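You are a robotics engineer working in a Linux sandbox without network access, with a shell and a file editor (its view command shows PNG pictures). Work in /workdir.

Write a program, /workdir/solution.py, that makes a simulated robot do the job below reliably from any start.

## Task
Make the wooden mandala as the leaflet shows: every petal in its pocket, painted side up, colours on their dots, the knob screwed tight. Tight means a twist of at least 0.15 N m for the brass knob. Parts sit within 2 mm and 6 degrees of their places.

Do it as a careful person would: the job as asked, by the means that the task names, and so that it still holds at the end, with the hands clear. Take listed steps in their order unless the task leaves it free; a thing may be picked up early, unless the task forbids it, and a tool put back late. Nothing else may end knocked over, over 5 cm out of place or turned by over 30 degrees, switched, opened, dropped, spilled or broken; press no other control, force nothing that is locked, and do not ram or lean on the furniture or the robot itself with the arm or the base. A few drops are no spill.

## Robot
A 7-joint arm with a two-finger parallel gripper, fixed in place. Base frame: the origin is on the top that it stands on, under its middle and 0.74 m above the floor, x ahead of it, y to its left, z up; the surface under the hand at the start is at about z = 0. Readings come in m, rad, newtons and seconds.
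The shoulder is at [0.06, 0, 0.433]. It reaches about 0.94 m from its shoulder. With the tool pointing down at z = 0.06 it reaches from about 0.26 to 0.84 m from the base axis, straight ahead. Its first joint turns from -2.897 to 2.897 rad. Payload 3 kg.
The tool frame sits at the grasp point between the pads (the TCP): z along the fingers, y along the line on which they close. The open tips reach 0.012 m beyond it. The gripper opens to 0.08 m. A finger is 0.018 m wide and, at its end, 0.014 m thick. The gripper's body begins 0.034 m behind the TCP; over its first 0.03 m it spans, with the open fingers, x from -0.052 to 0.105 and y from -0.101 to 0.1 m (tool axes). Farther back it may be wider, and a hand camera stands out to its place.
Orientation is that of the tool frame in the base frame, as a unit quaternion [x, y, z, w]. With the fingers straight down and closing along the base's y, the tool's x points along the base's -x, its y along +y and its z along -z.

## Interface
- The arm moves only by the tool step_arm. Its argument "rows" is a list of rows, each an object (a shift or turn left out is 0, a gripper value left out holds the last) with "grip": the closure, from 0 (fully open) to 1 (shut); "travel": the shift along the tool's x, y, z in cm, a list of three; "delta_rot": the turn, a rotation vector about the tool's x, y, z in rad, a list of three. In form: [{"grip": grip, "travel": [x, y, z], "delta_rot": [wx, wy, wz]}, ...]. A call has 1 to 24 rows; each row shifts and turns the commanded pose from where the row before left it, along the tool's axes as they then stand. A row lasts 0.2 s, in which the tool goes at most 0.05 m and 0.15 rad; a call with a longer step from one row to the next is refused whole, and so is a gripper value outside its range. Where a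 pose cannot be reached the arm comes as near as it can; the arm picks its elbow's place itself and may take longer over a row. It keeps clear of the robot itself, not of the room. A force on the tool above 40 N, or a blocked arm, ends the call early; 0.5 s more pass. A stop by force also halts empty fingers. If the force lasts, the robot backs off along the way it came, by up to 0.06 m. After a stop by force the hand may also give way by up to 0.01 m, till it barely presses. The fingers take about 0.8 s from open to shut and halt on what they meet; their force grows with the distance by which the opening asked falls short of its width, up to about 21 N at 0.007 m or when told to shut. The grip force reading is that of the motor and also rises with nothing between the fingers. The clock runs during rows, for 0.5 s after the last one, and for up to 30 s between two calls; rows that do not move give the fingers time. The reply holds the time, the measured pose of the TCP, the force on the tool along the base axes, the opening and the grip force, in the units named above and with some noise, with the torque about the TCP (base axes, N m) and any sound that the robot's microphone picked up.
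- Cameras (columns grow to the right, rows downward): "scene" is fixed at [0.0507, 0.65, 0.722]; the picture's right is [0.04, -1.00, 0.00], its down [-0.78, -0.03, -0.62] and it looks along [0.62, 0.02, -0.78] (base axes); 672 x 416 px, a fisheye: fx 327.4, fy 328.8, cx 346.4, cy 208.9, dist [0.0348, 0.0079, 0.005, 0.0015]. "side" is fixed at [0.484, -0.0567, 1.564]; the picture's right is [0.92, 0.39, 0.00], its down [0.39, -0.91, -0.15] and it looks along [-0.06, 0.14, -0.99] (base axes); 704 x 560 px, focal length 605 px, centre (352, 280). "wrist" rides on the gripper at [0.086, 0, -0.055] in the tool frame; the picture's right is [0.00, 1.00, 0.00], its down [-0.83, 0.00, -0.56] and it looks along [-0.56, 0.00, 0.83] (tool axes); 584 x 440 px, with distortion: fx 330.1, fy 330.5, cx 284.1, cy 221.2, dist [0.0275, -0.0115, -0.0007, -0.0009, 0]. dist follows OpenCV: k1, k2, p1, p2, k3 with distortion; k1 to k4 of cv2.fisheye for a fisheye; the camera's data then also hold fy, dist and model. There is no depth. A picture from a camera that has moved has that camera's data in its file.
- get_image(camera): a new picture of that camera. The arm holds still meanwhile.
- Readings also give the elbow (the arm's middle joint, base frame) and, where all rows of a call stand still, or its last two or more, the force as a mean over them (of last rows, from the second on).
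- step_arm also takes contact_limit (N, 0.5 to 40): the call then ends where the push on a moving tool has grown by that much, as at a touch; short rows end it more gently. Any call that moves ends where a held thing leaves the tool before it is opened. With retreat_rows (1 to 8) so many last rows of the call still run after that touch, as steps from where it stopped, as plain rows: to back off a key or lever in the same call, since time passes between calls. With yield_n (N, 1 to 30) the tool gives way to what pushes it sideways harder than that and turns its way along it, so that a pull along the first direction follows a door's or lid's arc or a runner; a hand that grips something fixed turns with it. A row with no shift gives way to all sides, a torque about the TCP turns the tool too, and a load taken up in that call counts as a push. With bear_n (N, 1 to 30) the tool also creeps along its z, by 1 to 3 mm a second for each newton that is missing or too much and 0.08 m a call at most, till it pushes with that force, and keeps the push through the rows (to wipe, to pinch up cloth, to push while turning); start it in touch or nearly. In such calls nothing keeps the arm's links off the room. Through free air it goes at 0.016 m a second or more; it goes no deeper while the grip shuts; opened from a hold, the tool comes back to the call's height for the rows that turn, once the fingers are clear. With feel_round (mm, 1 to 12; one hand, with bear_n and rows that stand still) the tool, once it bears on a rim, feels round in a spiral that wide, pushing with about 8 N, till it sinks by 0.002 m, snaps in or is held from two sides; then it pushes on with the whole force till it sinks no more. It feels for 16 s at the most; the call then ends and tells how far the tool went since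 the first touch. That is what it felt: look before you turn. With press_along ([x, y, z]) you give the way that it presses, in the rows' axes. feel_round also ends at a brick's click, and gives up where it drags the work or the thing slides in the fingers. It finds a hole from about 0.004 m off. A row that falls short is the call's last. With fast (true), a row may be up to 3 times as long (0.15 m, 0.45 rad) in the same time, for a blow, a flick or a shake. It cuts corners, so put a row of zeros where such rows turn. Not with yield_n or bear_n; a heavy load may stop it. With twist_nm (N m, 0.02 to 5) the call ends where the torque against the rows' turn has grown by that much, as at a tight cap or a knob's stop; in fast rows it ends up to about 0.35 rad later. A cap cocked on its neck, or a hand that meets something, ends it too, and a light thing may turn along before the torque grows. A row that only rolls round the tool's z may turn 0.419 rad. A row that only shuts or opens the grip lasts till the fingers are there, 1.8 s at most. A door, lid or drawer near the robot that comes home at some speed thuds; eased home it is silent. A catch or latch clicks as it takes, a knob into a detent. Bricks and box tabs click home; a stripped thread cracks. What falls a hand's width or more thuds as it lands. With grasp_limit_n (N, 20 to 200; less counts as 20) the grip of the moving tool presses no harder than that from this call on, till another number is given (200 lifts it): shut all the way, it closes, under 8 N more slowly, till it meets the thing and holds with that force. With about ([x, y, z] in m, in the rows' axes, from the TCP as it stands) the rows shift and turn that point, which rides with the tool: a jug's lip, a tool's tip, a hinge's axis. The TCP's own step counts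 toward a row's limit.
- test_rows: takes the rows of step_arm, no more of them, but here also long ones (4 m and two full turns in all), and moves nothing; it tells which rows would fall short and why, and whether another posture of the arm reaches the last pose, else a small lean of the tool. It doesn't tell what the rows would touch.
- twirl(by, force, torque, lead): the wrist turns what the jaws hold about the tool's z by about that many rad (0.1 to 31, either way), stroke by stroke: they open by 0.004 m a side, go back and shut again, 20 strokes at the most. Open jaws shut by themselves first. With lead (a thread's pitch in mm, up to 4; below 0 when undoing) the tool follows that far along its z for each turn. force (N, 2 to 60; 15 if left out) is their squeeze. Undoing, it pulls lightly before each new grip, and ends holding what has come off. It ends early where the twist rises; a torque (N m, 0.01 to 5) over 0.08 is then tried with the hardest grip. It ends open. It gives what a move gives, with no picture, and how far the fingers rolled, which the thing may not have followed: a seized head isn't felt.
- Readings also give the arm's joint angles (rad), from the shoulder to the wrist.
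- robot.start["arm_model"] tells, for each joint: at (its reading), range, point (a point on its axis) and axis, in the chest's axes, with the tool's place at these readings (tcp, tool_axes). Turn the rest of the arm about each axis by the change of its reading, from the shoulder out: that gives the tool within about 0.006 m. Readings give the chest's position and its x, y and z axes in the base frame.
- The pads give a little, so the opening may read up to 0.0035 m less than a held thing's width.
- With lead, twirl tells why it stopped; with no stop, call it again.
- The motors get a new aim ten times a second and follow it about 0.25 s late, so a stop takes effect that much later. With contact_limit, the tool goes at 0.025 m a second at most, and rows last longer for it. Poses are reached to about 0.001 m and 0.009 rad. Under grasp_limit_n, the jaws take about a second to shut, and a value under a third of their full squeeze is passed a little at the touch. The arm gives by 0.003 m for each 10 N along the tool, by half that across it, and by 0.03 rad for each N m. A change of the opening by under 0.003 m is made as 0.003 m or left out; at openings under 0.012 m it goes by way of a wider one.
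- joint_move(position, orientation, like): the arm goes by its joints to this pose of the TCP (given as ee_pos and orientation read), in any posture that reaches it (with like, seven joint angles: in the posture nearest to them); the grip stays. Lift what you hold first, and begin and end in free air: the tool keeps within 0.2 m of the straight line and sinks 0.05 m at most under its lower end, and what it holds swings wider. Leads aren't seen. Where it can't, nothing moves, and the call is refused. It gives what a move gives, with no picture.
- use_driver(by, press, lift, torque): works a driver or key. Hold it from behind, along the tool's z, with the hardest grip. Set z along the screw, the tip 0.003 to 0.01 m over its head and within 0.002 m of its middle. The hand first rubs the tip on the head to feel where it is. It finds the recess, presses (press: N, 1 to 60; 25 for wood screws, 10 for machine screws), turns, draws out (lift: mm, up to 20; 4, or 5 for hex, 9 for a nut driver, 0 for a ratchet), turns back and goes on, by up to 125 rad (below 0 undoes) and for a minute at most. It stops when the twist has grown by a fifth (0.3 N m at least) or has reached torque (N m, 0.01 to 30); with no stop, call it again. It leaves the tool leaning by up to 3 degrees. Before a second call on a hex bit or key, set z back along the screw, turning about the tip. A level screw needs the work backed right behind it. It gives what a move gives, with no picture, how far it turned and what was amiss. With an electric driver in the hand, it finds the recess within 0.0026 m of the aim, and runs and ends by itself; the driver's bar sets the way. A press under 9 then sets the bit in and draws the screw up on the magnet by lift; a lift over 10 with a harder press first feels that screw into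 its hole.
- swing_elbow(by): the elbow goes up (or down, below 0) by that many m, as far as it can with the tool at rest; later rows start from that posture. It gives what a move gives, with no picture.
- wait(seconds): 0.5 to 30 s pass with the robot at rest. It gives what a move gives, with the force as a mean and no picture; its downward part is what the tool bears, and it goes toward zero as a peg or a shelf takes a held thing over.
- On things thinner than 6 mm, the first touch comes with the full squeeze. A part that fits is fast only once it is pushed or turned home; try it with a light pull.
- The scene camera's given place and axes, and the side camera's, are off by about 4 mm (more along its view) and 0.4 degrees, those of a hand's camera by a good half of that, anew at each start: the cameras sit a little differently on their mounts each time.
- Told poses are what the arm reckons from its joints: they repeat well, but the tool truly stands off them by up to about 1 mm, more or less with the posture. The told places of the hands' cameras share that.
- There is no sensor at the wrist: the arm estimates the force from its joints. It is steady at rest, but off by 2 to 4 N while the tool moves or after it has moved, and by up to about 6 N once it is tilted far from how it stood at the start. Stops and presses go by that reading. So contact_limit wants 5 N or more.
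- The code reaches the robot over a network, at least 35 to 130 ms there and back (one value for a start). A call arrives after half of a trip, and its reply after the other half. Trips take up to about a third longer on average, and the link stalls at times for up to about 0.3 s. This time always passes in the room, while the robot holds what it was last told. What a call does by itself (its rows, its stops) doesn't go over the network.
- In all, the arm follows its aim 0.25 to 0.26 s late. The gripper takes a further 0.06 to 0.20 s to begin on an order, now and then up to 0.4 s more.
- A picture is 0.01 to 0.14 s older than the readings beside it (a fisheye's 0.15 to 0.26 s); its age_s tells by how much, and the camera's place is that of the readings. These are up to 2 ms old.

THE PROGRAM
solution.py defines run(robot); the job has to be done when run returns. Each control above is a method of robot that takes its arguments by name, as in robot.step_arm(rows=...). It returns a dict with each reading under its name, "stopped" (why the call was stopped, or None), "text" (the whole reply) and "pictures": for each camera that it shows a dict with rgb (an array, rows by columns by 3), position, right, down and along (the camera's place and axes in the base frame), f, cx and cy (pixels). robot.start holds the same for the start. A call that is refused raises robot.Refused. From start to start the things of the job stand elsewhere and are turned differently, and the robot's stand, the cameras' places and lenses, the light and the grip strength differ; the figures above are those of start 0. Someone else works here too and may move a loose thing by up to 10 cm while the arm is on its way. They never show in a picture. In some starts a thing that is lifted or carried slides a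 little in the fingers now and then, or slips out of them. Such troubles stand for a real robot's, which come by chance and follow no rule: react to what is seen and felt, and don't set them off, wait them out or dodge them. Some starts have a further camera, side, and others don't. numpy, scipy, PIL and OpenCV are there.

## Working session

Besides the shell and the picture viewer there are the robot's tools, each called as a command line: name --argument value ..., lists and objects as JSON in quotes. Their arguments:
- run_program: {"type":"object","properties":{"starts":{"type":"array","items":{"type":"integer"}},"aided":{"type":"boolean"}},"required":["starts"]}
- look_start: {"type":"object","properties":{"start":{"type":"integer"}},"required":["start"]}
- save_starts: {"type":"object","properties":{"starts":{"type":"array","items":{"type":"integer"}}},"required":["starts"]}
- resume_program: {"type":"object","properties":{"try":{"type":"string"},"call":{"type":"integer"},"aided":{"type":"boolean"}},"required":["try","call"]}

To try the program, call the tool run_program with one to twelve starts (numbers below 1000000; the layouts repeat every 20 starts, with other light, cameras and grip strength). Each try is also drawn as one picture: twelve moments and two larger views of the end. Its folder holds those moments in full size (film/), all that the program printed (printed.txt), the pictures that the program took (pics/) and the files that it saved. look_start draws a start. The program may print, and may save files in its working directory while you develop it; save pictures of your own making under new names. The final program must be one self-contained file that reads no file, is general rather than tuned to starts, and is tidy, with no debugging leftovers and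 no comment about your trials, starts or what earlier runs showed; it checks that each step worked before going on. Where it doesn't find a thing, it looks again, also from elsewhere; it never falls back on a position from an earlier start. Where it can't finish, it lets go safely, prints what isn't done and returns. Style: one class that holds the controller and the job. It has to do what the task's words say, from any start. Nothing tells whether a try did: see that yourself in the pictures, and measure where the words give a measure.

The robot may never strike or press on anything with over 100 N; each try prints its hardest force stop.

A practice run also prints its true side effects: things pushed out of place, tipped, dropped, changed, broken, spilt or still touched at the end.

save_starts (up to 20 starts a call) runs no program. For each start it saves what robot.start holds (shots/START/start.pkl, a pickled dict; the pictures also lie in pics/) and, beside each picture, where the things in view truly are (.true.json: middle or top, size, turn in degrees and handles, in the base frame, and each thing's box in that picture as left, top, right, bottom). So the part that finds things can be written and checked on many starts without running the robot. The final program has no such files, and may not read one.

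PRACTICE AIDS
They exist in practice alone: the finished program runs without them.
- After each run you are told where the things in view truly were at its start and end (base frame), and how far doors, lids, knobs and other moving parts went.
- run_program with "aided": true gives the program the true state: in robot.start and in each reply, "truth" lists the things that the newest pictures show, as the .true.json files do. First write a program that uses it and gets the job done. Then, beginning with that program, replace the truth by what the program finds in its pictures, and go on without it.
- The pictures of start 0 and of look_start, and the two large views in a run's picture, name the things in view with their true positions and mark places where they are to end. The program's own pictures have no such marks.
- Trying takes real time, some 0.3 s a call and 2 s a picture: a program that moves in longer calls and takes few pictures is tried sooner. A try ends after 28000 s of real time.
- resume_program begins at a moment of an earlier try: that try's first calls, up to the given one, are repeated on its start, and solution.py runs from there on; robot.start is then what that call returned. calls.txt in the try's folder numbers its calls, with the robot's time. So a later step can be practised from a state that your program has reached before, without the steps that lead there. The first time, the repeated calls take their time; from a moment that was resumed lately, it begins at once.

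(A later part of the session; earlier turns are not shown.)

```bash
cd /workdir; cat src/c_vision.py
```

```text
# ---------------------------------------------------------------- pictures

def make_view(picture, mount):
    """A wrist picture with its camera, whose told pose is corrected by the step mount."""
    u, _, vt = np.linalg.svd(np.array([picture['right'], picture['down'], picture['along']], float).T)
    told = pose_of(picture['position'], u @ vt)
    rgb = np.asarray(picture['rgb'], np.float32)
    hidden = np.ones(rgb.shape[:2], np.uint8)
    hidden[3:-3, 3:-3] = 0
    return SimpleNamespace(rgb=rgb, told=told, camera=nudge(told, mount), hidden=hidden,
                           focal=np.array([picture['f'], picture.get('fy', picture['f'])]),
                           centre=np.array([picture['cx'], picture['cy']]),
                           dist=np.r_[picture.get('dist', []), np.zeros(5)][:5])


def project(view, points, camera=None):
    camera = view.camera if camera is None else camera
    local = (points - camera[:3, 3]) @ camera[:3, :3]
    depth = np.maximum(local[..., 2], 1e-3)
    x, y = local[..., 0] / depth, local[..., 1] / depth
    k1, k2, p1, p2, k3 = view.dist
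    r2 = np.minimum(x * x + y * y, 2.0)
    radial = 1 + r2 * (k1 + r2 * (k2 + r2 * k3))
    twist = 2 * np.clip(x * y, -1, 1)
    u = x * radial + p1 * twist + p2 * (r2 + 2 * np.minimum(x * x, 2))
    v = y * radial + p2 * twist + p1 * (r2 + 2 * np.minimum(y * y, 2))
    return np.stack([u, v], -1) * view.focal + view.centre


def sample(image, pixels, mode=cv2.INTER_LINEAR):
    pixels = np.clip(pixels, -9, 9999).astype(np.float32)
    if pixels.ndim == 2:
        return sample(image, pixels[None], mode)[0]
    return cv2.remap(image, pixels, None, mode, borderMode=cv2.BORDER_REPLICATE)


def covered(view, solids, margin=3):
    """The view with the pixels that these convex solids cover marked as hidden."""
    hidden = view.hidden.copy()
    for corners in solids:
        ahead = (corners - view.camera[:3, 3]) @ view.camera[:3, 2] > 0.005
        if ahead.sum() > 2:
            hull = cv2.convexHull(np.clip(project(view, corners[ahead]), -9000, 9000).round().astype(np.int32))
            cv2.fillConvexPoly(hidden, hull, 1)
            cv2.polylines(hidden, [hull], True, 1, 2 * margin + 1)
    return SimpleNamespace(**{**vars(view), 'hidden': hidden})


def painted_out(view, solids):
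    """The view with the pixels that these convex solids cover filled in with its middling colour."""
    rgb = view.rgb.copy()
    rgb[covered(view, solids).hidden > view.hidden] = np.median(view.rgb, axis=(0, 1))
    return SimpleNamespace(**{**vars(view), 'rgb': rgb})


def shown(view, points):
    return sample(view.hidden, project(view, points), cv2.INTER_NEAREST) == 0


def plan_view(view, plane, half, cell):
    """The picture laid onto the x-y plane of a pose: colours, what is in sight, and the cells' places."""
    steps = np.arange(-round(half / cell), round(half / cell) + 1) * cell
    x, y = np.meshgrid(steps, steps)
    places = carry(plane, np.stack([x, y, np.zeros_like(x)], -1))
    pixels = project(view, places)
    blur = 0.4 * cell * view.focal[0] / np.linalg.norm(plane[:3, 3] - view.camera[:3, 3])
    rgb = cv2.GaussianBlur(view.rgb, (0, 0), blur) if blur > 0.5 else view.rgb
    return sample(rgb, pixels), sample(view.hidden, pixels, cv2.INTER_NEAREST) == 0, places


def grey(rgb):
    return rgb.mean(-1) + 12


def bluish(rgb):
    """Brightness in the colours that best tell white paint from wood."""
    return 0.25 * rgb[..., 1] + 0.75 * rgb[..., 2] + 12


def blueness(rgb):
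    """Blue against red: high on white, lower on wood, lowest on brass, and the same in shadow."""
    return (rgb[..., 2] + 8) / (rgb[..., 0] + 8)


def detail(image, seen, fine, coarse):
    """What is left of an image without its grain and its slow changes of light."""
    seen = seen.astype(np.float32)
    sharp, soft = (cv2.GaussianBlur(image * seen, (0, 0), s) / (cv2.GaussianBlur(seen, (0, 0), s) + 1e-4)
                   for s in (fine, coarse))
    return (sharp - soft) * seen


def painted(art, yaw, half, cell):
    """A print, turned by yaw, as the logarithm of its brightness in a plan view."""
    size, fine = 2 * round(half / cell) + 1, 4
    image = np.full((size * fine, size * fine), art.shade, np.float32)
    for outline, shade in art.marks:
        corners = (outline @ turn(2, yaw)[:2, :2].T / cell + size / 2) * fine - 0.5
        corners = [np.round(corners * 16).astype(np.int32)]
        if shade is None:
            cv2.polylines(image, corners, False, 0.15, max(1, round(0.0006 / cell * fine)), shift=4)
        else:
            cv2.fillPoly(image, corners, shade, shift=4)
    return np.log(cv2.resize(image, (size, size), interpolation=cv2.INTER_AREA))


def search(view, channel, art, rim, near, reach, cell, yaws, coarse=4):
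    """The best match of a print, within the outline rim, in the plane of the pose near: (score, pose)."""
    half = np.linalg.norm(rim, axis=1).max() + cell
    rgb, seen, places = plan_view(view, nudge(near, [0, 0, art.z, 0, 0, 0]), round(half / cell) * cell + reach, cell)
    image = detail(np.log(channel(rgb)), seen, 0.8, coarse)
    best = (-1.0, near)
    for yaw in yaws:
        template = painted(art, yaw, half, cell)
        inside = np.zeros_like(template)
        cv2.fillPoly(inside, [np.round(rim @ turn(2, yaw)[:2, :2].T / cell + len(inside) // 2).astype(np.int32)], 1)
        template = detail(template, np.ones_like(inside), 0.8, coarse) * inside
        power = cv2.matchTemplate(image * image, inside, cv2.TM_CCORR) + 1e-4 * inside.sum()
        score = cv2.matchTemplate(image, template, cv2.TM_CCORR) / np.sqrt(power * (template ** 2).sum())
        _, top, _, (column, row) = cv2.minMaxLoc(score)
        if top > best[0]:
            x, y = (np.array([column, row]) - len(score) // 2) * cell
            best = (top, near @ flat(x, y, 0, yaw))
    return best


def find_edges(view, image, art, pose, reach):
    """Looks across each edge of a print for its image, up to reach pixels away.

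    Gives the print's points that were found, their pixels and normals in the picture, and how
    many points were in sight."""
    points = carry(pose, art.points)
    pixels = project(view, points)
    normals = art.normals @ pose[:3, :3].T
    along = project(view, points + 1e-4 * art.tangents @ pose[:3, :3].T) - pixels
    along /= np.linalg.norm(along, axis=1, keepdims=True) + 1e-12
    across = along[:, ::-1] * [1, -1]
    across *= np.sign(((project(view, points + 1e-4 * normals) - pixels) * across).sum(1))[:, None]
    steps = np.arange(-reach - 3, reach + 3.1, 0.5)
    rungs = pixels[:, None] + steps[:, None] * across[:, None]
    profile = sum(sample(image, rungs + side * along[:, None], cv2.INTER_CUBIC) for side in (-0.8, 0, 0.8))
    profile /= profile.mean(1, keepdims=True)
    response = np.where(art.on_line[:, None], 9 * gaussian_filter1d(profile, 2.0, order=2, mode='nearest', truncate=6),
                        4 * gaussian_filter1d(profile, 1.5, order=1, mode='nearest'))[:, 5:-5]
    steps = steps[5:-5]
    index = (response * np.exp(-0.5 * (steps / reach) ** 2))[:, 1:-1].argmax(1) + 1
    rows = np.arange(len(index))
    for _ in range(2):
        index = np.clip(index + np.stack([response[rows, index + k] for k in (-1, 0, 1)]).argmax(0) - 1, 1, len(steps) - 2)
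    before, peak, after = (response[rows, index + k] for k in (-1, 0, 1))
    shift = steps[index] + 0.25 * (before - after) / np.minimum(before - 2 * peak + after, -1e-9)
    in_sight = sample(view.hidden, pixels, cv2.INTER_NEAREST) == 0
    good = in_sight & (peak > 0.04) & (peak >= before) & (peak >= after)
    return SimpleNamespace(points=art.points[good], pixels=(pixels + shift[:, None] * across)[good],
                           normals=across[good], on_line=art.on_line[good], in_sight=in_sight.sum())


def edge_errors(view, edges, pose, bloom, camera=None):
    """How many pixels the edges lie off. bloom is how far the lens spreads bright patches into dark ones."""
    return ((project(view, carry(pose, edges.points), camera) - edges.pixels) * edges.normals).sum(1) - bloom * ~edges.on_line


def solve(errors, step, spread, tolerance):
    """Robust least squares on pixel errors, with a prior of the given spread round a zero step."""
    for _ in range(4):
        now = errors(step)
        slope = np.array([errors(step + 1e-6 * unit) - now for unit in np.eye(len(step))]).T / 1e-6
        weighted = slope.T / (1 + (now / tolerance) ** 2) / (2 * tolerance) ** 2
        step = step - np.linalg.solve(weighted @ slope + np.diag(spread ** -2), weighted @ now + step / spread ** 2)
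    return step


def refine(view, image, art, guess, spread, reaches, tolerance=0.8):
    """Fits a print to a picture, from a guess that is good to spread: (share of edges that fit, pose).

    art may be a function that gives the edges for a pose."""
    step = np.zeros(7)
    for reach in reaches:
        pose = nudge(guess, step[:6])
        edges = find_edges(view, image, art(pose) if callable(art) else art, pose, reach)
        if len(edges.points) < 12:
            return 0.0, guess
        step = solve(lambda s: edge_errors(view, edges, nudge(guess, s[:6]), s[6]), step, np.r_[spread, 0.4], reach / 6)
    pose = nudge(guess, step[:6])
    return (np.abs(edge_errors(view, edges, pose, step[6])) < tolerance).sum() / edges.in_sight, pose


def silhouette(view, corners):
    """For refine(): the edges of a convex body's outline in a picture, with the outside the brighter."""
    def edges(pose):
        ring = corners[ConvexHull(project(view, carry(pose, corners))).vertices]
        runs = np.roll(ring, -1, axis=0) - ring
        counts = np.maximum(1, np.round(np.linalg.norm(runs, axis=1) / 0.0015)).astype(int)
        points = np.array([a + run * (k + 0.5) / n for a, run, n in zip(ring, runs, counts) for k in range(n)])
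        return SimpleNamespace(points=points, normals=(points - corners.mean(0)) * 50, on_line=np.zeros(len(points), bool),
                               tangents=np.repeat(runs / np.linalg.norm(runs, axis=1)[:, None], counts, axis=0))
    return edges


def hue_of(rgb):
    """Hue in degrees and strength of colour, both as seen from the colour of wood."""
    level = np.log(rgb + 15)
    red, blue = level[..., 0] - level[..., 1] - 0.16, level[..., 2] - level[..., 1] + 0.2
    return np.degrees(np.arctan2(blue, red)), np.hypot(red, blue)


def hue_gaps(hue):
    """How far a hue lies from that of each paint, along a new last axis."""
    return np.abs((np.asarray(hue)[..., None] - list(HUES.values()) + 180) % 360 - 180)


def colour_mask(rgb, seen, name):
    """Where a picture has the colour of a part's body."""
    hue, strength = hue_of(rgb)
    paint = np.where(strength > 0.3, np.array(list(HUES))[hue_gaps(hue).argmin(-1)], 'none')
    if name in HUES:
        return seen & (paint == name)
    if name == 'dotted':
        return seen & (rgb.max(-1) < 0.42 * np.median(rgb.max(-1)[seen]))
    ratio = blueness(rgb) / np.median(blueness(rgb)[seen])
    return seen & (ratio > 1.09 if name == 'disc' else (ratio < 0.72) & np.isin(paint, ('yellow', 'none')))


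def spot_parts(view, table, wanted=None):
    """The patches on the table that look like parts, as (name, place). If none looks like the wanted part
    lying face up, the patches of its colour come last."""
    cell = 0.0025
    plane = nudge(table, [0, 0, 0.01, 0, 0, 0])
    rgb, seen, places = plan_view(view, plane, TABLE_SIDE, cell)
    local = carry(np.linalg.inv(table), places)
    rays = view.camera[:3, 3] - places
    seen &= ((local[..., 0] > TABLE_FRONT) & (local[..., 0] < TABLE_BACK - 0.025) & (np.abs(local[..., 1]) < TABLE_SIDE - 0.02)
             & (rays[..., 2] > 0.45 * np.linalg.norm(rays, axis=2)))
    if seen.sum() < 500:
        return []
    hue, strength = hue_of(rgb)
    painted_over = cv2.morphologyEx((seen & (strength > 0.34)).astype(np.uint8), cv2.MORPH_OPEN, np.ones((3, 3), np.uint8))
    paint = np.where(painted_over, hue_gaps(hue).argmin(-1), -1)
    light = np.where(seen, rgb.max(-1), np.median(rgb.max(-1)[seen]))
    dark = seen & (light < 0.55 * cv2.medianBlur(light.astype(np.uint8), 41))
    dark &= cv2.dilate(painted_over, np.ones((5, 5), np.uint8)) == 0
    reach = cv2.getStructuringElement(cv2.MORPH_ELLIPSE, (25, 25)).astype(np.float32)
    sight = cv2.filter2D(seen.astype(np.float32), -1, reach / reach.sum())
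    score, pose = search(view, grey, DISC_PRINT, DISC_OUTLINE, table, TABLE_SIDE - 0.04, 0.002, [0, 0.22], 4)
    spots = [('disc', pose[:3, 3])] if score > 0.5 else []

    def patches(mask, least_sight=0.75):
        if mask.sum() < 30:
            return []
        area = cv2.filter2D(mask.astype(np.float32), -1, reach) * (cell * 1000) ** 2
        mass = cv2.GaussianBlur(mask.astype(np.float32), (0, 0), 0.012 / cell)
        peaks = (mass == maximum_filter(mass, 17)) & (mass > 0.2) & (area > 280) & (sight > least_sight)
        return zip(places[peaks], area[peaks])

    for k, name in enumerate(HUES):
        for place, area in patches(paint == k):
            if area > (1200 if name == 'yellow' else 750):
                spots.append((name, place))
            elif name == 'yellow' and area > 420:
                spots.append(('knob', place))
    for place, _ in patches(dark):
        if all(np.linalg.norm(place - other) > 0.033 for _, other in spots):
            spots.append(('dotted', place))
    if wanted not in [None, 'dotted'] + [name for name, _ in spots]:
        spots += [(wanted, place) for place, area in patches(colour_mask(rgb, seen, wanted), 0.4)
                  if area > 0.3 * 1e6 * ConvexHull(KINDS[wanted].outline).volume]
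    return spots


def fit_part(view, name, guess, spread, reaches=(4, 3, 2)):
    """Fits a part's print, or the knob's outline, to a picture: (share of edges that fit, pose)."""
    part = KINDS[name]
    if part is KNOB:
        return refine(view, blueness(view.rgb), silhouette(view, part.body), guess, spread, reaches, 1.3)
    return refine(view, grey(view.rgb), part.art, guess, spread, reaches)


def shows_bore(view, pose):
    """Whether the dark threaded hole shows where the knob's top would be in this pose."""
    middle, ring = (sample(view.rgb, project(view, carry(pose, at_height(np.vstack([circle(0, 0, size) for size in sizes]),
                                                                         KNOB.height))))[:, 1] + 5
                    for sizes in ((3, 6, 9), (15, 18)))
    return np.quantile(middle, 0.15) < 0.65 * np.quantile(ring, 0.25)


def measure_part(view, name, near, reach, spread):
    """The pose of a part that lies face up within reach of the pose near, at any heading; or None."""
    part = KINDS[name]
    if part is KNOB:
        share, pose = fit_part(view, name, near, np.r_[reach, reach, spread[2] / 3, 1e-3, 1e-3, 1e-3], (16, 8, 4, 2))
        fits = share > 0.76 and not shows_bore(view, pose)
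    else:
        yaws = np.arange(0, 2 * np.pi / part.repeats, 2 * np.pi / 56)
        share, pose = fit_part(view, name, search(view, grey, part.art, part.outline, near, reach, 0.001, yaws, 3)[1], spread)
        fits = share > 0.7
    return pose if fits and shown(view, carry(pose, part.body)).mean() > 0.7 else None


def hunt(view, bare, name, board):
    """The pose of a part whose print shows somewhere on the board, even on top of others and tilted; or None.

    bare is the view without the seated parts that look like it."""
    part = KINDS[name]
    yaws = np.linspace(0, 2 * np.pi / part.repeats, max(6, 42 // part.repeats), endpoint=False)
    _, pose = max((search(bare, grey, part.art, part.outline, shifted(board, height * UP), BOARD_RADIUS + 0.01, 0.0015, yaws, 2.5)
                   for height in (0.012, 0.024, 0.036, 0.046)), key=lambda match: match[0])
    guesses = [search(view, grey, part.art, part.outline, nudge(pose, np.r_[0, 0, 0, tilt, 0]), 0.012, 0.001,
                      np.linspace(-0.16, 0.16, 5), 3)[1] for tilt in [(0, 0), *(0.45 * BEARINGS[::4])]]
    share, pose = max((fit_part(view, name, guess, (0.005, 0.005, 0.012, 0.3, 0.3, 0.2), (8, 4, 2)) for guess in guesses),
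                      key=lambda fit: fit[0])
    top = carry(pose, part.art.points)
    return pose if share > 0.75 and shown(view, top).mean() > 0.7 and pose[2, 3] > board[2, 3] - 0.003 else None


BEARINGS = turn(2, np.arange(24) * np.pi / 12)[:, :2, 0]


def patch_extents(view, name, point):
    """How far the patch of a part's colour that is nearest to a point reaches along each of the BEARINGS,
    in pixels, and which of these ends are not cut off; or None."""
    centre, scale = project(view, point), view.focal[0] / np.linalg.norm(point - view.camera[:3, 3])
    rows, columns = np.indices(view.hidden.shape)
    away = np.hypot(columns - centre[0], rows - centre[1]) / scale
    seen = (view.hidden == 0) & (away < 0.09)
    if seen.sum() < 2000:
        return None
    mask = colour_mask(cv2.GaussianBlur(view.rgb, (0, 0), 0.8), seen, name).astype(np.uint8)
    count, labels = cv2.connectedComponents(cv2.morphologyEx(mask, cv2.MORPH_OPEN, np.ones((3, 3), np.uint8)))
    patches = [labels == k for k in np.flatnonzero(np.bincount(labels.ravel())[1:] > 2.2e-4 * scale ** 2) + 1]
    if not patches:
        return None
    patch = min(patches, key=lambda patch: away[patch].mean())
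    reach = np.c_[columns[patch], rows[patch]] @ BEARINGS.T
    cut = cv2.dilate((~seen).astype(np.uint8), np.ones((5, 5), np.uint8))[patch]
    return reach.max(0) + 0.3, cut[reach.argmax(0)] == 0


def outline_errors(part, pose, sightings):
    """By how many pixels a part's outline passes its patches, in pictures given as (view, extents, whole)."""
    body = carry(pose, part.body)
    return np.concatenate([((project(view, body) @ BEARINGS.T).max(0) - extents)[whole] for view, extents, whole in sightings])


def fit_body(part, point, sightings):
    """The pose in which a part near a point best fills its patches: (share of the outlines that fits, pose).

    A part with parallel faces may come out with the wrong one up."""
    def placed(axes, step):
        axes = cv2.Rodrigues(step[3:])[0] @ axes
        return pose_of(point + step[:3] - axes @ part.centre, axes)

    spread, found = np.array([0.05] * 3 + [0.5] * 3), []
    for roll in (0, np.pi / 2) + (np.pi,) * (part is KNOB):
        for yaw in np.arange(8 if part.repeats == 1 or roll == np.pi / 2 else 1) * np.pi / 4:
            axes, step = turn(2, yaw) @ turn(0, roll), np.zeros(6)
            for tolerance in (20, 4, 1):
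                step = solve(lambda s: outline_errors(part, placed(axes, s), sightings), step, spread, tolerance)
            errors = outline_errors(part, placed(axes, step), sightings)
            found.append((np.log1p(errors ** 2).mean(), (np.abs(errors) < 2).mean(), placed(axes, step)))
    return min(found, key=lambda fit: fit[0])[1:]


def flipped(part, pose):
    """The pose in which a part fills the same space with its other face up."""
    return pose @ pose_of((0, 0, part.height), turn(0, np.pi))
```

```bash
cd /workdir; cat src/d_arm.py
```

```text
# ---------------------------------------------------------------- the arm and the room

SHOULDER = np.array([0.06, 0, 0.433])
UPPER_ARM, FOREARM, WRIST = np.array([[0.0825, 0, 0.316], [-0.0825, 0, 0.384], [-0.088, 0, 0.207]])
JOINT_LOW = np.array([-2.862, -1.728, -2.862, 0.105, -2.862, -0.576, -3.648])
JOINT_HIGH = np.array([2.862, 1.728, 2.862, 3.037, 2.862, 2.4, 2.077])
CAMERA_AT, CAMERA_TILT, WIDEST = np.array([0.086, 0, -0.055]), 0.597, 0.08
TILTS = (-0.57, -0.45, -0.3, -0.15, 0.0, 0.15, 0.3, 0.45, 0.6, 0.72, 0.85)


def box(x, y, z):
    return np.array([(a, b, c) for a in x for b in y for c in z], float)


def skin(bodies, spacing):
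    """Points over the surfaces of convex bodies, which are given by their corners."""
    shares = np.array([(i, j, 24 - i - j) for i in range(25) for j in range(25 - i)]) / 24
    points = np.vstack(bodies + [shares @ body[facet] for body in bodies for facet in ConvexHull(body).simplices])
    kept = np.unique(np.floor(points / spacing), axis=0, return_index=True)[1]
    return np.vstack(bodies + [points[kept]])


def solid(corners):
    """The planes that bound the convex hull of the corners."""
    return np.unique(ConvexHull(corners).equations.round(5), axis=0).astype(np.float32)


def distance(points, solids):
    """For each point, no more than its distance from the nearest solid; negative inside one."""
    cloud = points.reshape(-1, 3).T.astype(np.float32)
    nearest = np.full(cloud.shape[1], 1.0, np.float32)
    for planes in solids:
        nearest = np.minimum(nearest, (planes[:, :3] @ cloud + planes[:, 3:]).max(0))
    return nearest.reshape(points.shape[:-1])


HAND = skin([np.vstack([box((-0.021, 0.021), (-0.1, 0.1), [-0.034]), box((-0.026, 0.026), (-0.104, 0.104), [-0.05]),
                        box((-0.033, 0.033), (-0.1, 0.1), [-0.112])]),
             box((-0.053, -0.03), (-0.019, 0.019), (-0.09, -0.044)),
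             np.vstack([box([0.03], (-0.007, 0.007), (-0.098, -0.082)), box([0.08], (-0.007, 0.007), (-0.077, -0.062))]),
             np.array([(x, y, z) for y in (-0.015, 0.015)
                       for x, z in ((0.107, -0.068), (0.094, -0.046), (0.071, -0.062), (0.087, -0.084))])], 0.014)
PLATE = box((-0.2, 0.147), (-0.13, 0.22), (0.069, 0.1))
STAND = [PLATE, box((-0.21, -0.11), (0.12, 0.22), (-0.1, 1.5)), prism(circle(0, 0, 200, 12), 0, 0.07),
         np.vstack([at_height(leaf((-80, 80), (-60, 97), (75, 90), (96, 79), (121, 46), (135, 12)), 0.1),
                    box((-0.07, 0.05), (-0.078, 0.078), [0.19]), at_height(circle(60, 0, 120, 8), 0.24)]),
         np.vstack([at_height(circle(60, 0, 120, 12), 0.2), prism(circle(60, 0, 160, 12), 0.36, 0.52)])]
# The arm will not bring the hand into this column round its first joint.
GUARDED = np.vstack([prism(circle(60, 0, 190, 20), 0.1, 0.19), at_height(circle(60, 0, 150, 20), 0.24)])


def fingers(gap):
    """The corners of the two fingertips and the two shanks, in the tool frame."""
    tip = box((-0.009, 0.009), (0, 0.0145), (-0.008, 0.012))
    shank = np.vstack([box((-0.01, 0.01), (0, 0.017), [-0.008]), box((-0.011, 0.011), (0.008, 0.03), [-0.04])])
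    return [(corners + [0, gap / 2, 0]) * [1, side, 1] for corners in (tip, shank) for side in (1, -1)]


FINGER = skin(fingers(0)[::2], 0.005)


def finger_points(gap):
    return np.vstack([(FINGER + [0, gap / 2, 0]) * [1, side, 1] for side in (1, -1)])


def slab(top):
    return np.array([[0, 0, 1, -top]], np.float32)


def arm_frames(joints):
    """The rotations of the seven links, the elbow, the wrist and the tool point."""
    rotations = [turn(2, joints[..., 0])]
    for k in range(1, 7):
        rotations.append(rotations[-1] @ turn(1 if k % 2 else 2, joints[..., k]))
    elbow = SHOULDER + rotations[2] @ UPPER_ARM
    wrist = elbow + rotations[3] @ FOREARM
    return rotations, elbow, wrist, wrist + rotations[5] @ WRIST


def tool_at(joints):
    rotations, _, _, tool = arm_frames(joints)
    return pose_of(tool, rotations[6])


def postures(pose, count=160):
    """The postures that reach a pose of the tool, found for a range of angles of the last joint."""
    q7 = np.linspace(JOINT_LOW[6], JOINT_HIGH[6], count)
    link6 = pose[:3, :3] @ turn(2, -q7)
    reach = pose[:3, 3] - link6 @ WRIST - SHOULDER
    cos, sin = UPPER_ARM @ FOREARM, -np.cross(UPPER_ARM, FOREARM)[1]
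    bend = ((reach ** 2).sum(1) - UPPER_ARM @ UPPER_ARM - FOREARM @ FOREARM) / 2 / np.hypot(cos, sin)
    found = []
    with np.errstate(invalid='ignore'):
        q4 = np.arctan2(sin, cos) + np.arccos(bend)
        in_link4 = turn(1, -q4) @ UPPER_ARM + FOREARM
        in_link6 = np.einsum('nji,nj->ni', link6, reach)
        swing = np.arccos(in_link4[:, 2] / np.hypot(in_link6[:, 0], in_link6[:, 2]))
        for side in (1, -1):
            q6 = wrap(np.arctan2(-in_link6[:, 0], in_link6[:, 2]) + side * swing)
            link5 = link6 @ turn(1, -q6)
            in_link5 = np.einsum('nji,nj->ni', link5, reach)
            q5 = wrap(np.arctan2(in_link4[:, 1], in_link4[:, 0]) - np.arctan2(in_link5[:, 1], in_link5[:, 0]))
            link3 = link5 @ turn(2, -q5) @ turn(1, -q4)
            q1, q3 = np.arctan2(link3[:, 1, 2], link3[:, 0, 2]), np.arctan2(link3[:, 2, 1], -link3[:, 2, 0])
            q2 = np.arccos(np.clip(link3[:, 2, 2], -1, 1))
            found += [np.c_[q1, q2, q3, q4, q5, q6, q7], np.c_[wrap(q1 + np.pi), -q2, wrap(q3 + np.pi), q4, q5, q6, q7]]
        found = np.vstack(found)
        return found[((found > JOINT_LOW + 0.05) & (found < JOINT_HIGH - 0.05)).all(1) & (np.abs(found[:, 2]) < 1.9)]


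def link_room(joints, solids):
    """For each posture, the room between the links and the solids."""
    rotations, elbow, wrist, tool = arm_frames(joints)
    balls = ([(elbow, 3, (0, y, 0), 0.063) for y in (-0.05, 0.05)]
             + [(wrist, 4, at, radius) for at, radius in (
                 ((0, 0, -0.33), 0.063), ((0, 0, -0.26), 0.063), ((0, 0.03, -0.2), 0.06), ((0, 0.08, -0.13), 0.04),
                 ((0, 0.08, -0.07), 0.04), ((0, 0.065, 0), 0.06))]
             + [(wrist, 5, at, 0.056) for at in ((0, 0, 0), (-0.045, 0, 0), (-0.088, 0, -0.02), (-0.088, 0, 0.025))]
             + [(tool, 6, (0, 0, -0.135), 0.048)] + [(tool, 6, (-0.042, y, -0.13), 0.032) for y in (-0.042, 0.042)])
    centres = np.stack([origin + rotations[link] @ np.array(at, float) for origin, link, at, _ in balls], 1)
    return (distance(centres, solids) - [ball[3] for ball in balls]).min(1)


def awkwardness(joints):
    """A cost for postures with the elbow off to a side, the arm stretched or a joint near its stop."""
    to_stop = np.minimum(joints - JOINT_LOW, JOINT_HIGH - joints)
    return (0.5 * np.abs(joints[:, 2]) + 0.15 * np.abs(joints[:, 4]) + 5 * np.maximum(0, 0.3 - to_stop).sum(1)
            + 4 * np.maximum(0, 0.9 - joints[:, 3]))


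def tip_depth(tilt):
    """How far the fingertips reach below the tool point."""
    return 0.012 * np.cos(tilt) + 0.009 * abs(np.sin(tilt))


def tilt_cost(tilt):
    return abs(tilt) * (1.5 if tilt > 0 else 3)


def grips(part):
    """The ways to hold a part for seating it: (cost, the tool's pose in the part's frame, width)."""
    found = []
    for k, (heading, x) in enumerate(part.holds):
        across = turn(2, np.radians(heading))[:2, 1]
        reach = (part.outline - [x / 1000, 0]) @ across
        middle = [x / 1000, 0] + across * (reach.max() + reach.min()) / 2
        found += [(0.25 * (k > 0) * (part.repeats == 1) + tilt_cost(tilt),
                   pose_of((*middle, part.sink + tip_depth(tilt)), pointing_down(np.radians(heading) + flip, tilt)), np.ptp(reach))
                  for tilt in ([0.0] if part is KNOB else TILTS[3:]) for flip in (0, np.pi)]
    return found


def rough_grip(part, pose, heading, tilt, higher=0.0, short=0.0):
    """A hold across a part, however it lies, at its middle or short of it: (the tool's pose in the part's frame, width)."""
    body, middle, axes = carry(pose, part.body), carry(pose, part.centre), pointing_down(heading, tilt)
    reach = (body - middle) @ axes[:, 1]
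    middle += axes[:, 1] * (reach.max() + reach.min()) / 2 + turn(2, heading)[:, 0] * short * np.sign(tilt)
    middle[2] = max(middle[2], body[:, 2].min() + 0.0025 + tip_depth(tilt)) + higher
    return np.linalg.inv(pose) @ pose_of(middle, axes), np.ptp(reach)


def slack(surface, grip, width, margin):
    """How far the pads, made smaller by a margin, would shut past a part's width. Any slack means that they
    meet it on a slope, and may squeeze it out."""
    x, y, z = carry(np.linalg.inv(grip), surface).T
    between = y[(np.abs(x) < 0.009 - margin) & (z < 0.012 - margin)]
    return width - np.ptp(between) if len(between) else width


def rough_grips(part, pose):
    """Holds at all headings, also square to the stand, which only serve to move a part about; listed as by grips()."""
    headings = np.radians(np.arange(180))
    widths = np.ptp(carry(pose, part.body) @ turn(2, headings)[:, :, 1].T, axis=0)
    least, lengthwise = widths.argmin(), round(np.degrees(yaw_of(pose))) + 90
    highest = min(np.ptp(carry(pose, part.body)[:, 2]) - 0.0065, 0.016)
    surface, found = skin([part.body], 0.0012), []
    for k in {0, 90, *(least + np.arange(0, 180, 15)) % 180, *(lengthwise + np.array([-8, 0, 8])) % 180}:
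        skew = abs(np.sin(2 * np.radians(k - least))) * (np.ptp(widths) > 0.005)
        for flip, tilt in product((0, np.pi), TILTS if widths[k] < WIDEST - 0.013 else ()):
            for higher, short in product((0.0, 0.005) if tilt else np.arange(0, highest, 0.0025),
                                         (0.0, 0.003, 0.006, 0.009) if abs(tilt) > 0.4 else [0.0]):
                grip, width = rough_grip(part, pose, headings[k] + flip, tilt, higher, short)
                loose = 1500 * slack(surface, grip, width, 0.002) + 700 * slack(surface, grip, width, 0.005)
                if loose < 12:
                    found.append((0.7 * min(1, 100 * (width - widths[least])) + 0.5 * skew + tilt_cost(tilt) + loose
                                  + 150 * higher + 100 * short, grip, width))
    return found


def grounded(part, pose, grip, level):
    """A held part's pose at the height where it, or else the fingertips, come down on the table."""
    tips = carry(pose @ grip, np.vstack(fingers(0.04)[:2]))[:, 2].min() - 0.002
    return shifted(pose, (level - min(carry(pose, part.body)[:, 2].min(), tips)) * UP)


def at_rest(part, pose, level):
    """A roughly measured pose, set on the table if the part is that low, and square if it is nearly so."""
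    if carry(pose, part.body)[:, 2].min() > level + LOWEST_PERCH:
        return pose
    quarters = lean_of(pose) / (np.pi / 2)
    if abs(quarters - round(quarters)) < 0.13:
        axis = turn(2, np.arctan2(pose[1, 2], pose[0, 2]))[:, 1]
        axes = cv2.Rodrigues(axis * (round(quarters) - quarters) * np.pi / 2)[0] @ pose[:3, :3]
        pose = pose_of(carry(pose, part.centre) - axes @ part.centre, axes)
    return shifted(pose, (level - carry(pose, part.body)[:, 2].min()) * UP)


def rolls(part, pose, level):
    """The ways to roll a tumbled part a quarter turn toward lying face up, by tilting the tool from one side
    to the other: (cost, grip, width, the part's pose after the roll)."""
    away = np.arctan2(-pose[1, 2], -pose[0, 2])
    if lean_of(pose) < 2.3:
        headings = [away]
    elif part.repeats == 1:
        headings = yaw_of(pose) + np.array([-0.5, 0.5]) * np.pi
    else:
        headings = away + np.arange(0, 2, 0.25 if lean_of(pose) > 3 else 1) * np.pi
    found = []
    for heading in headings:
        for low, high in ((-0.57, 1.05), (-0.57, 0.96), (-0.57, 0.87), (-0.5, 0.8)):
            for yaw, first, last in ((heading, low, high), (heading + np.pi, high, low)):
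                grip, width = rough_grip(part, pose, yaw, first)
                after = pose_of((pose @ grip)[:3, 3], pointing_down(yaw, last)) @ np.linalg.inv(grip)
                found.append((5 * (np.pi / 2 - high + low), grip, width, grounded(part, after, grip, level)))
    return sorted(found, key=lambda way: way[0])


def sweep_is_clear(start, end, shape, solids, lean=np.pi):
    """Whether the joints can go straight from one posture to another. shape holds the points that ride
    on the tool; lean limits how far the tool's vertical may swing on the way."""
    joints = np.linspace(start, end, 4 + int(np.abs(end - start).sum() / 0.06))
    rotations, _, _, tool = arm_frames(joints)
    straight = np.linspace(tool[0], tool[-1], len(tool))
    if (np.linalg.norm(tool - straight, axis=1).max() > 0.15 or tool[:, 2].min() < straight[:, 2].min() - 0.03
            or tool[:, 2].max() > straight[:, 2].max() + 0.06 or (rotations[6][:, 2] @ rotations[6][0, 2]).min() < np.cos(lean)):
        return False
    allowed = np.minimum(0.006, 0.3 * np.minimum(*(np.linalg.norm(tool - tool[k], axis=1) for k in (0, -1))))
    links = link_room(joints, solids)
    if (links < allowed + min(0, links[0], links[-1]) - 1e-3).any():
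        return False
    hand = distance(shape @ rotations[6].transpose(0, 2, 1) + tool[:, None], solids).min(1)
    return (hand > allowed + min(0, hand[0], hand[-1]) - 1e-3).all()


def can_follow(joints, goal, solids):
    """Whether the arm can take the tool straight on from a posture to a pose, smoothly and clear of the solids."""
    start = tool_at(joints)
    for share in np.linspace(0, 1, 9)[1:]:
        options = postures(nudge(start, share * offset(start, goal)))
        steps = np.linalg.norm(options - joints, axis=1)
        if not len(steps) or steps.min() > 0.5:
            return False
        joints = options[steps.argmin()]
        if link_room(joints[None], solids)[0] < 0.018:
            return False
    return True


def route(start, goal, shape, solids, laden, rng):
    """Postures that lead clear of the solids from start to goal; or None.

    A laden hand keeps its load level and as low as it can, so that it does not fall far."""
    lean = 0.14 if laden else np.pi
    if sweep_is_clear(start, goal, shape, solids, lean):
        return [goal]
    ends = [tool_at(start), tool_at(goal)]
    stops, tested = [start, goal], {}

    def add_stop(pose, like):
        options = postures(pose, 80) if distance(carry(pose, shape), solids).min() > 0.008 else []
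        options = options[link_room(options, solids) > 0.01] if len(options) else options
        if len(options):
            stops.append(options[np.linalg.norm(options - like, axis=1).argmin()])

    for joints, end in zip((start, goal), ends):
        outward = (end[:3, 3] - SHOULDER) * [1, 1, 0]
        for far in (0.05, 0.12):
            add_stop(shifted(end, far * (outward / np.linalg.norm(outward) + 0.15 * UP)), joints)
    rounds = [(0.05, 0.03, 50), (0.1, 0.04, 150), (0.12, 0.12, 100)] if laden else [(0.03, 0.3, 30), (0.12, 0.4, 60)]
    for scatter, headroom, count in rounds + [(0.25, 0.4, 150)]:
        for share in np.clip(rng.uniform(-0.15, 1.15, count), 0, 1):
            between = start + share * (goal - start)
            pose = tool_at(between)
            vertical = (1 - share) * ends[0][2, :3] + share * ends[1][2, :3]
            levelling = Rotation.align_vectors([UP], [pose[:3, :3] @ vertical])[0].as_matrix()
            height = (1 - share) * ends[0][2, 3] + share * ends[1][2, 3] + rng.uniform(0, headroom)
            add_stop(pose_of(np.r_[pose[:2, 3] + rng.normal(0, scatter, 2), height],
                             turn(2, rng.normal(0, 4 * scatter)) @ levelling @ pose[:3, :3]), between)
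        joints = np.array(stops)
        toll = 0.5 + 15 * laden * np.maximum(0, arm_frames(joints)[3][:, 2] - max(end[2, 3] for end in ends))
        cost = np.linalg.norm(joints[:, None] - joints, axis=2)
        queue, before = [(0.0, 0.0, 0, 0)], {}
        while queue:
            _, spent, here, last = heapq.heappop(queue)
            if here in before:
                continue
            if (last, here) not in tested:
                tested[last, here] = here == 0 or sweep_is_clear(joints[last], joints[here], shape, solids, lean)
            if not tested[last, here]:
                continue
            before[here] = last
            if here == 1:
                path = [1]
                while before[path[0]]:
                    path.insert(0, before[path[0]])
                return list(joints[path])
            for onward in {1, *np.argsort(cost[here])[:24]} - set(before):
                total = spent + cost[here, onward] + toll[onward]
                heapq.heappush(queue, (total + cost[onward, 1], total, onward, here))
    return None
```

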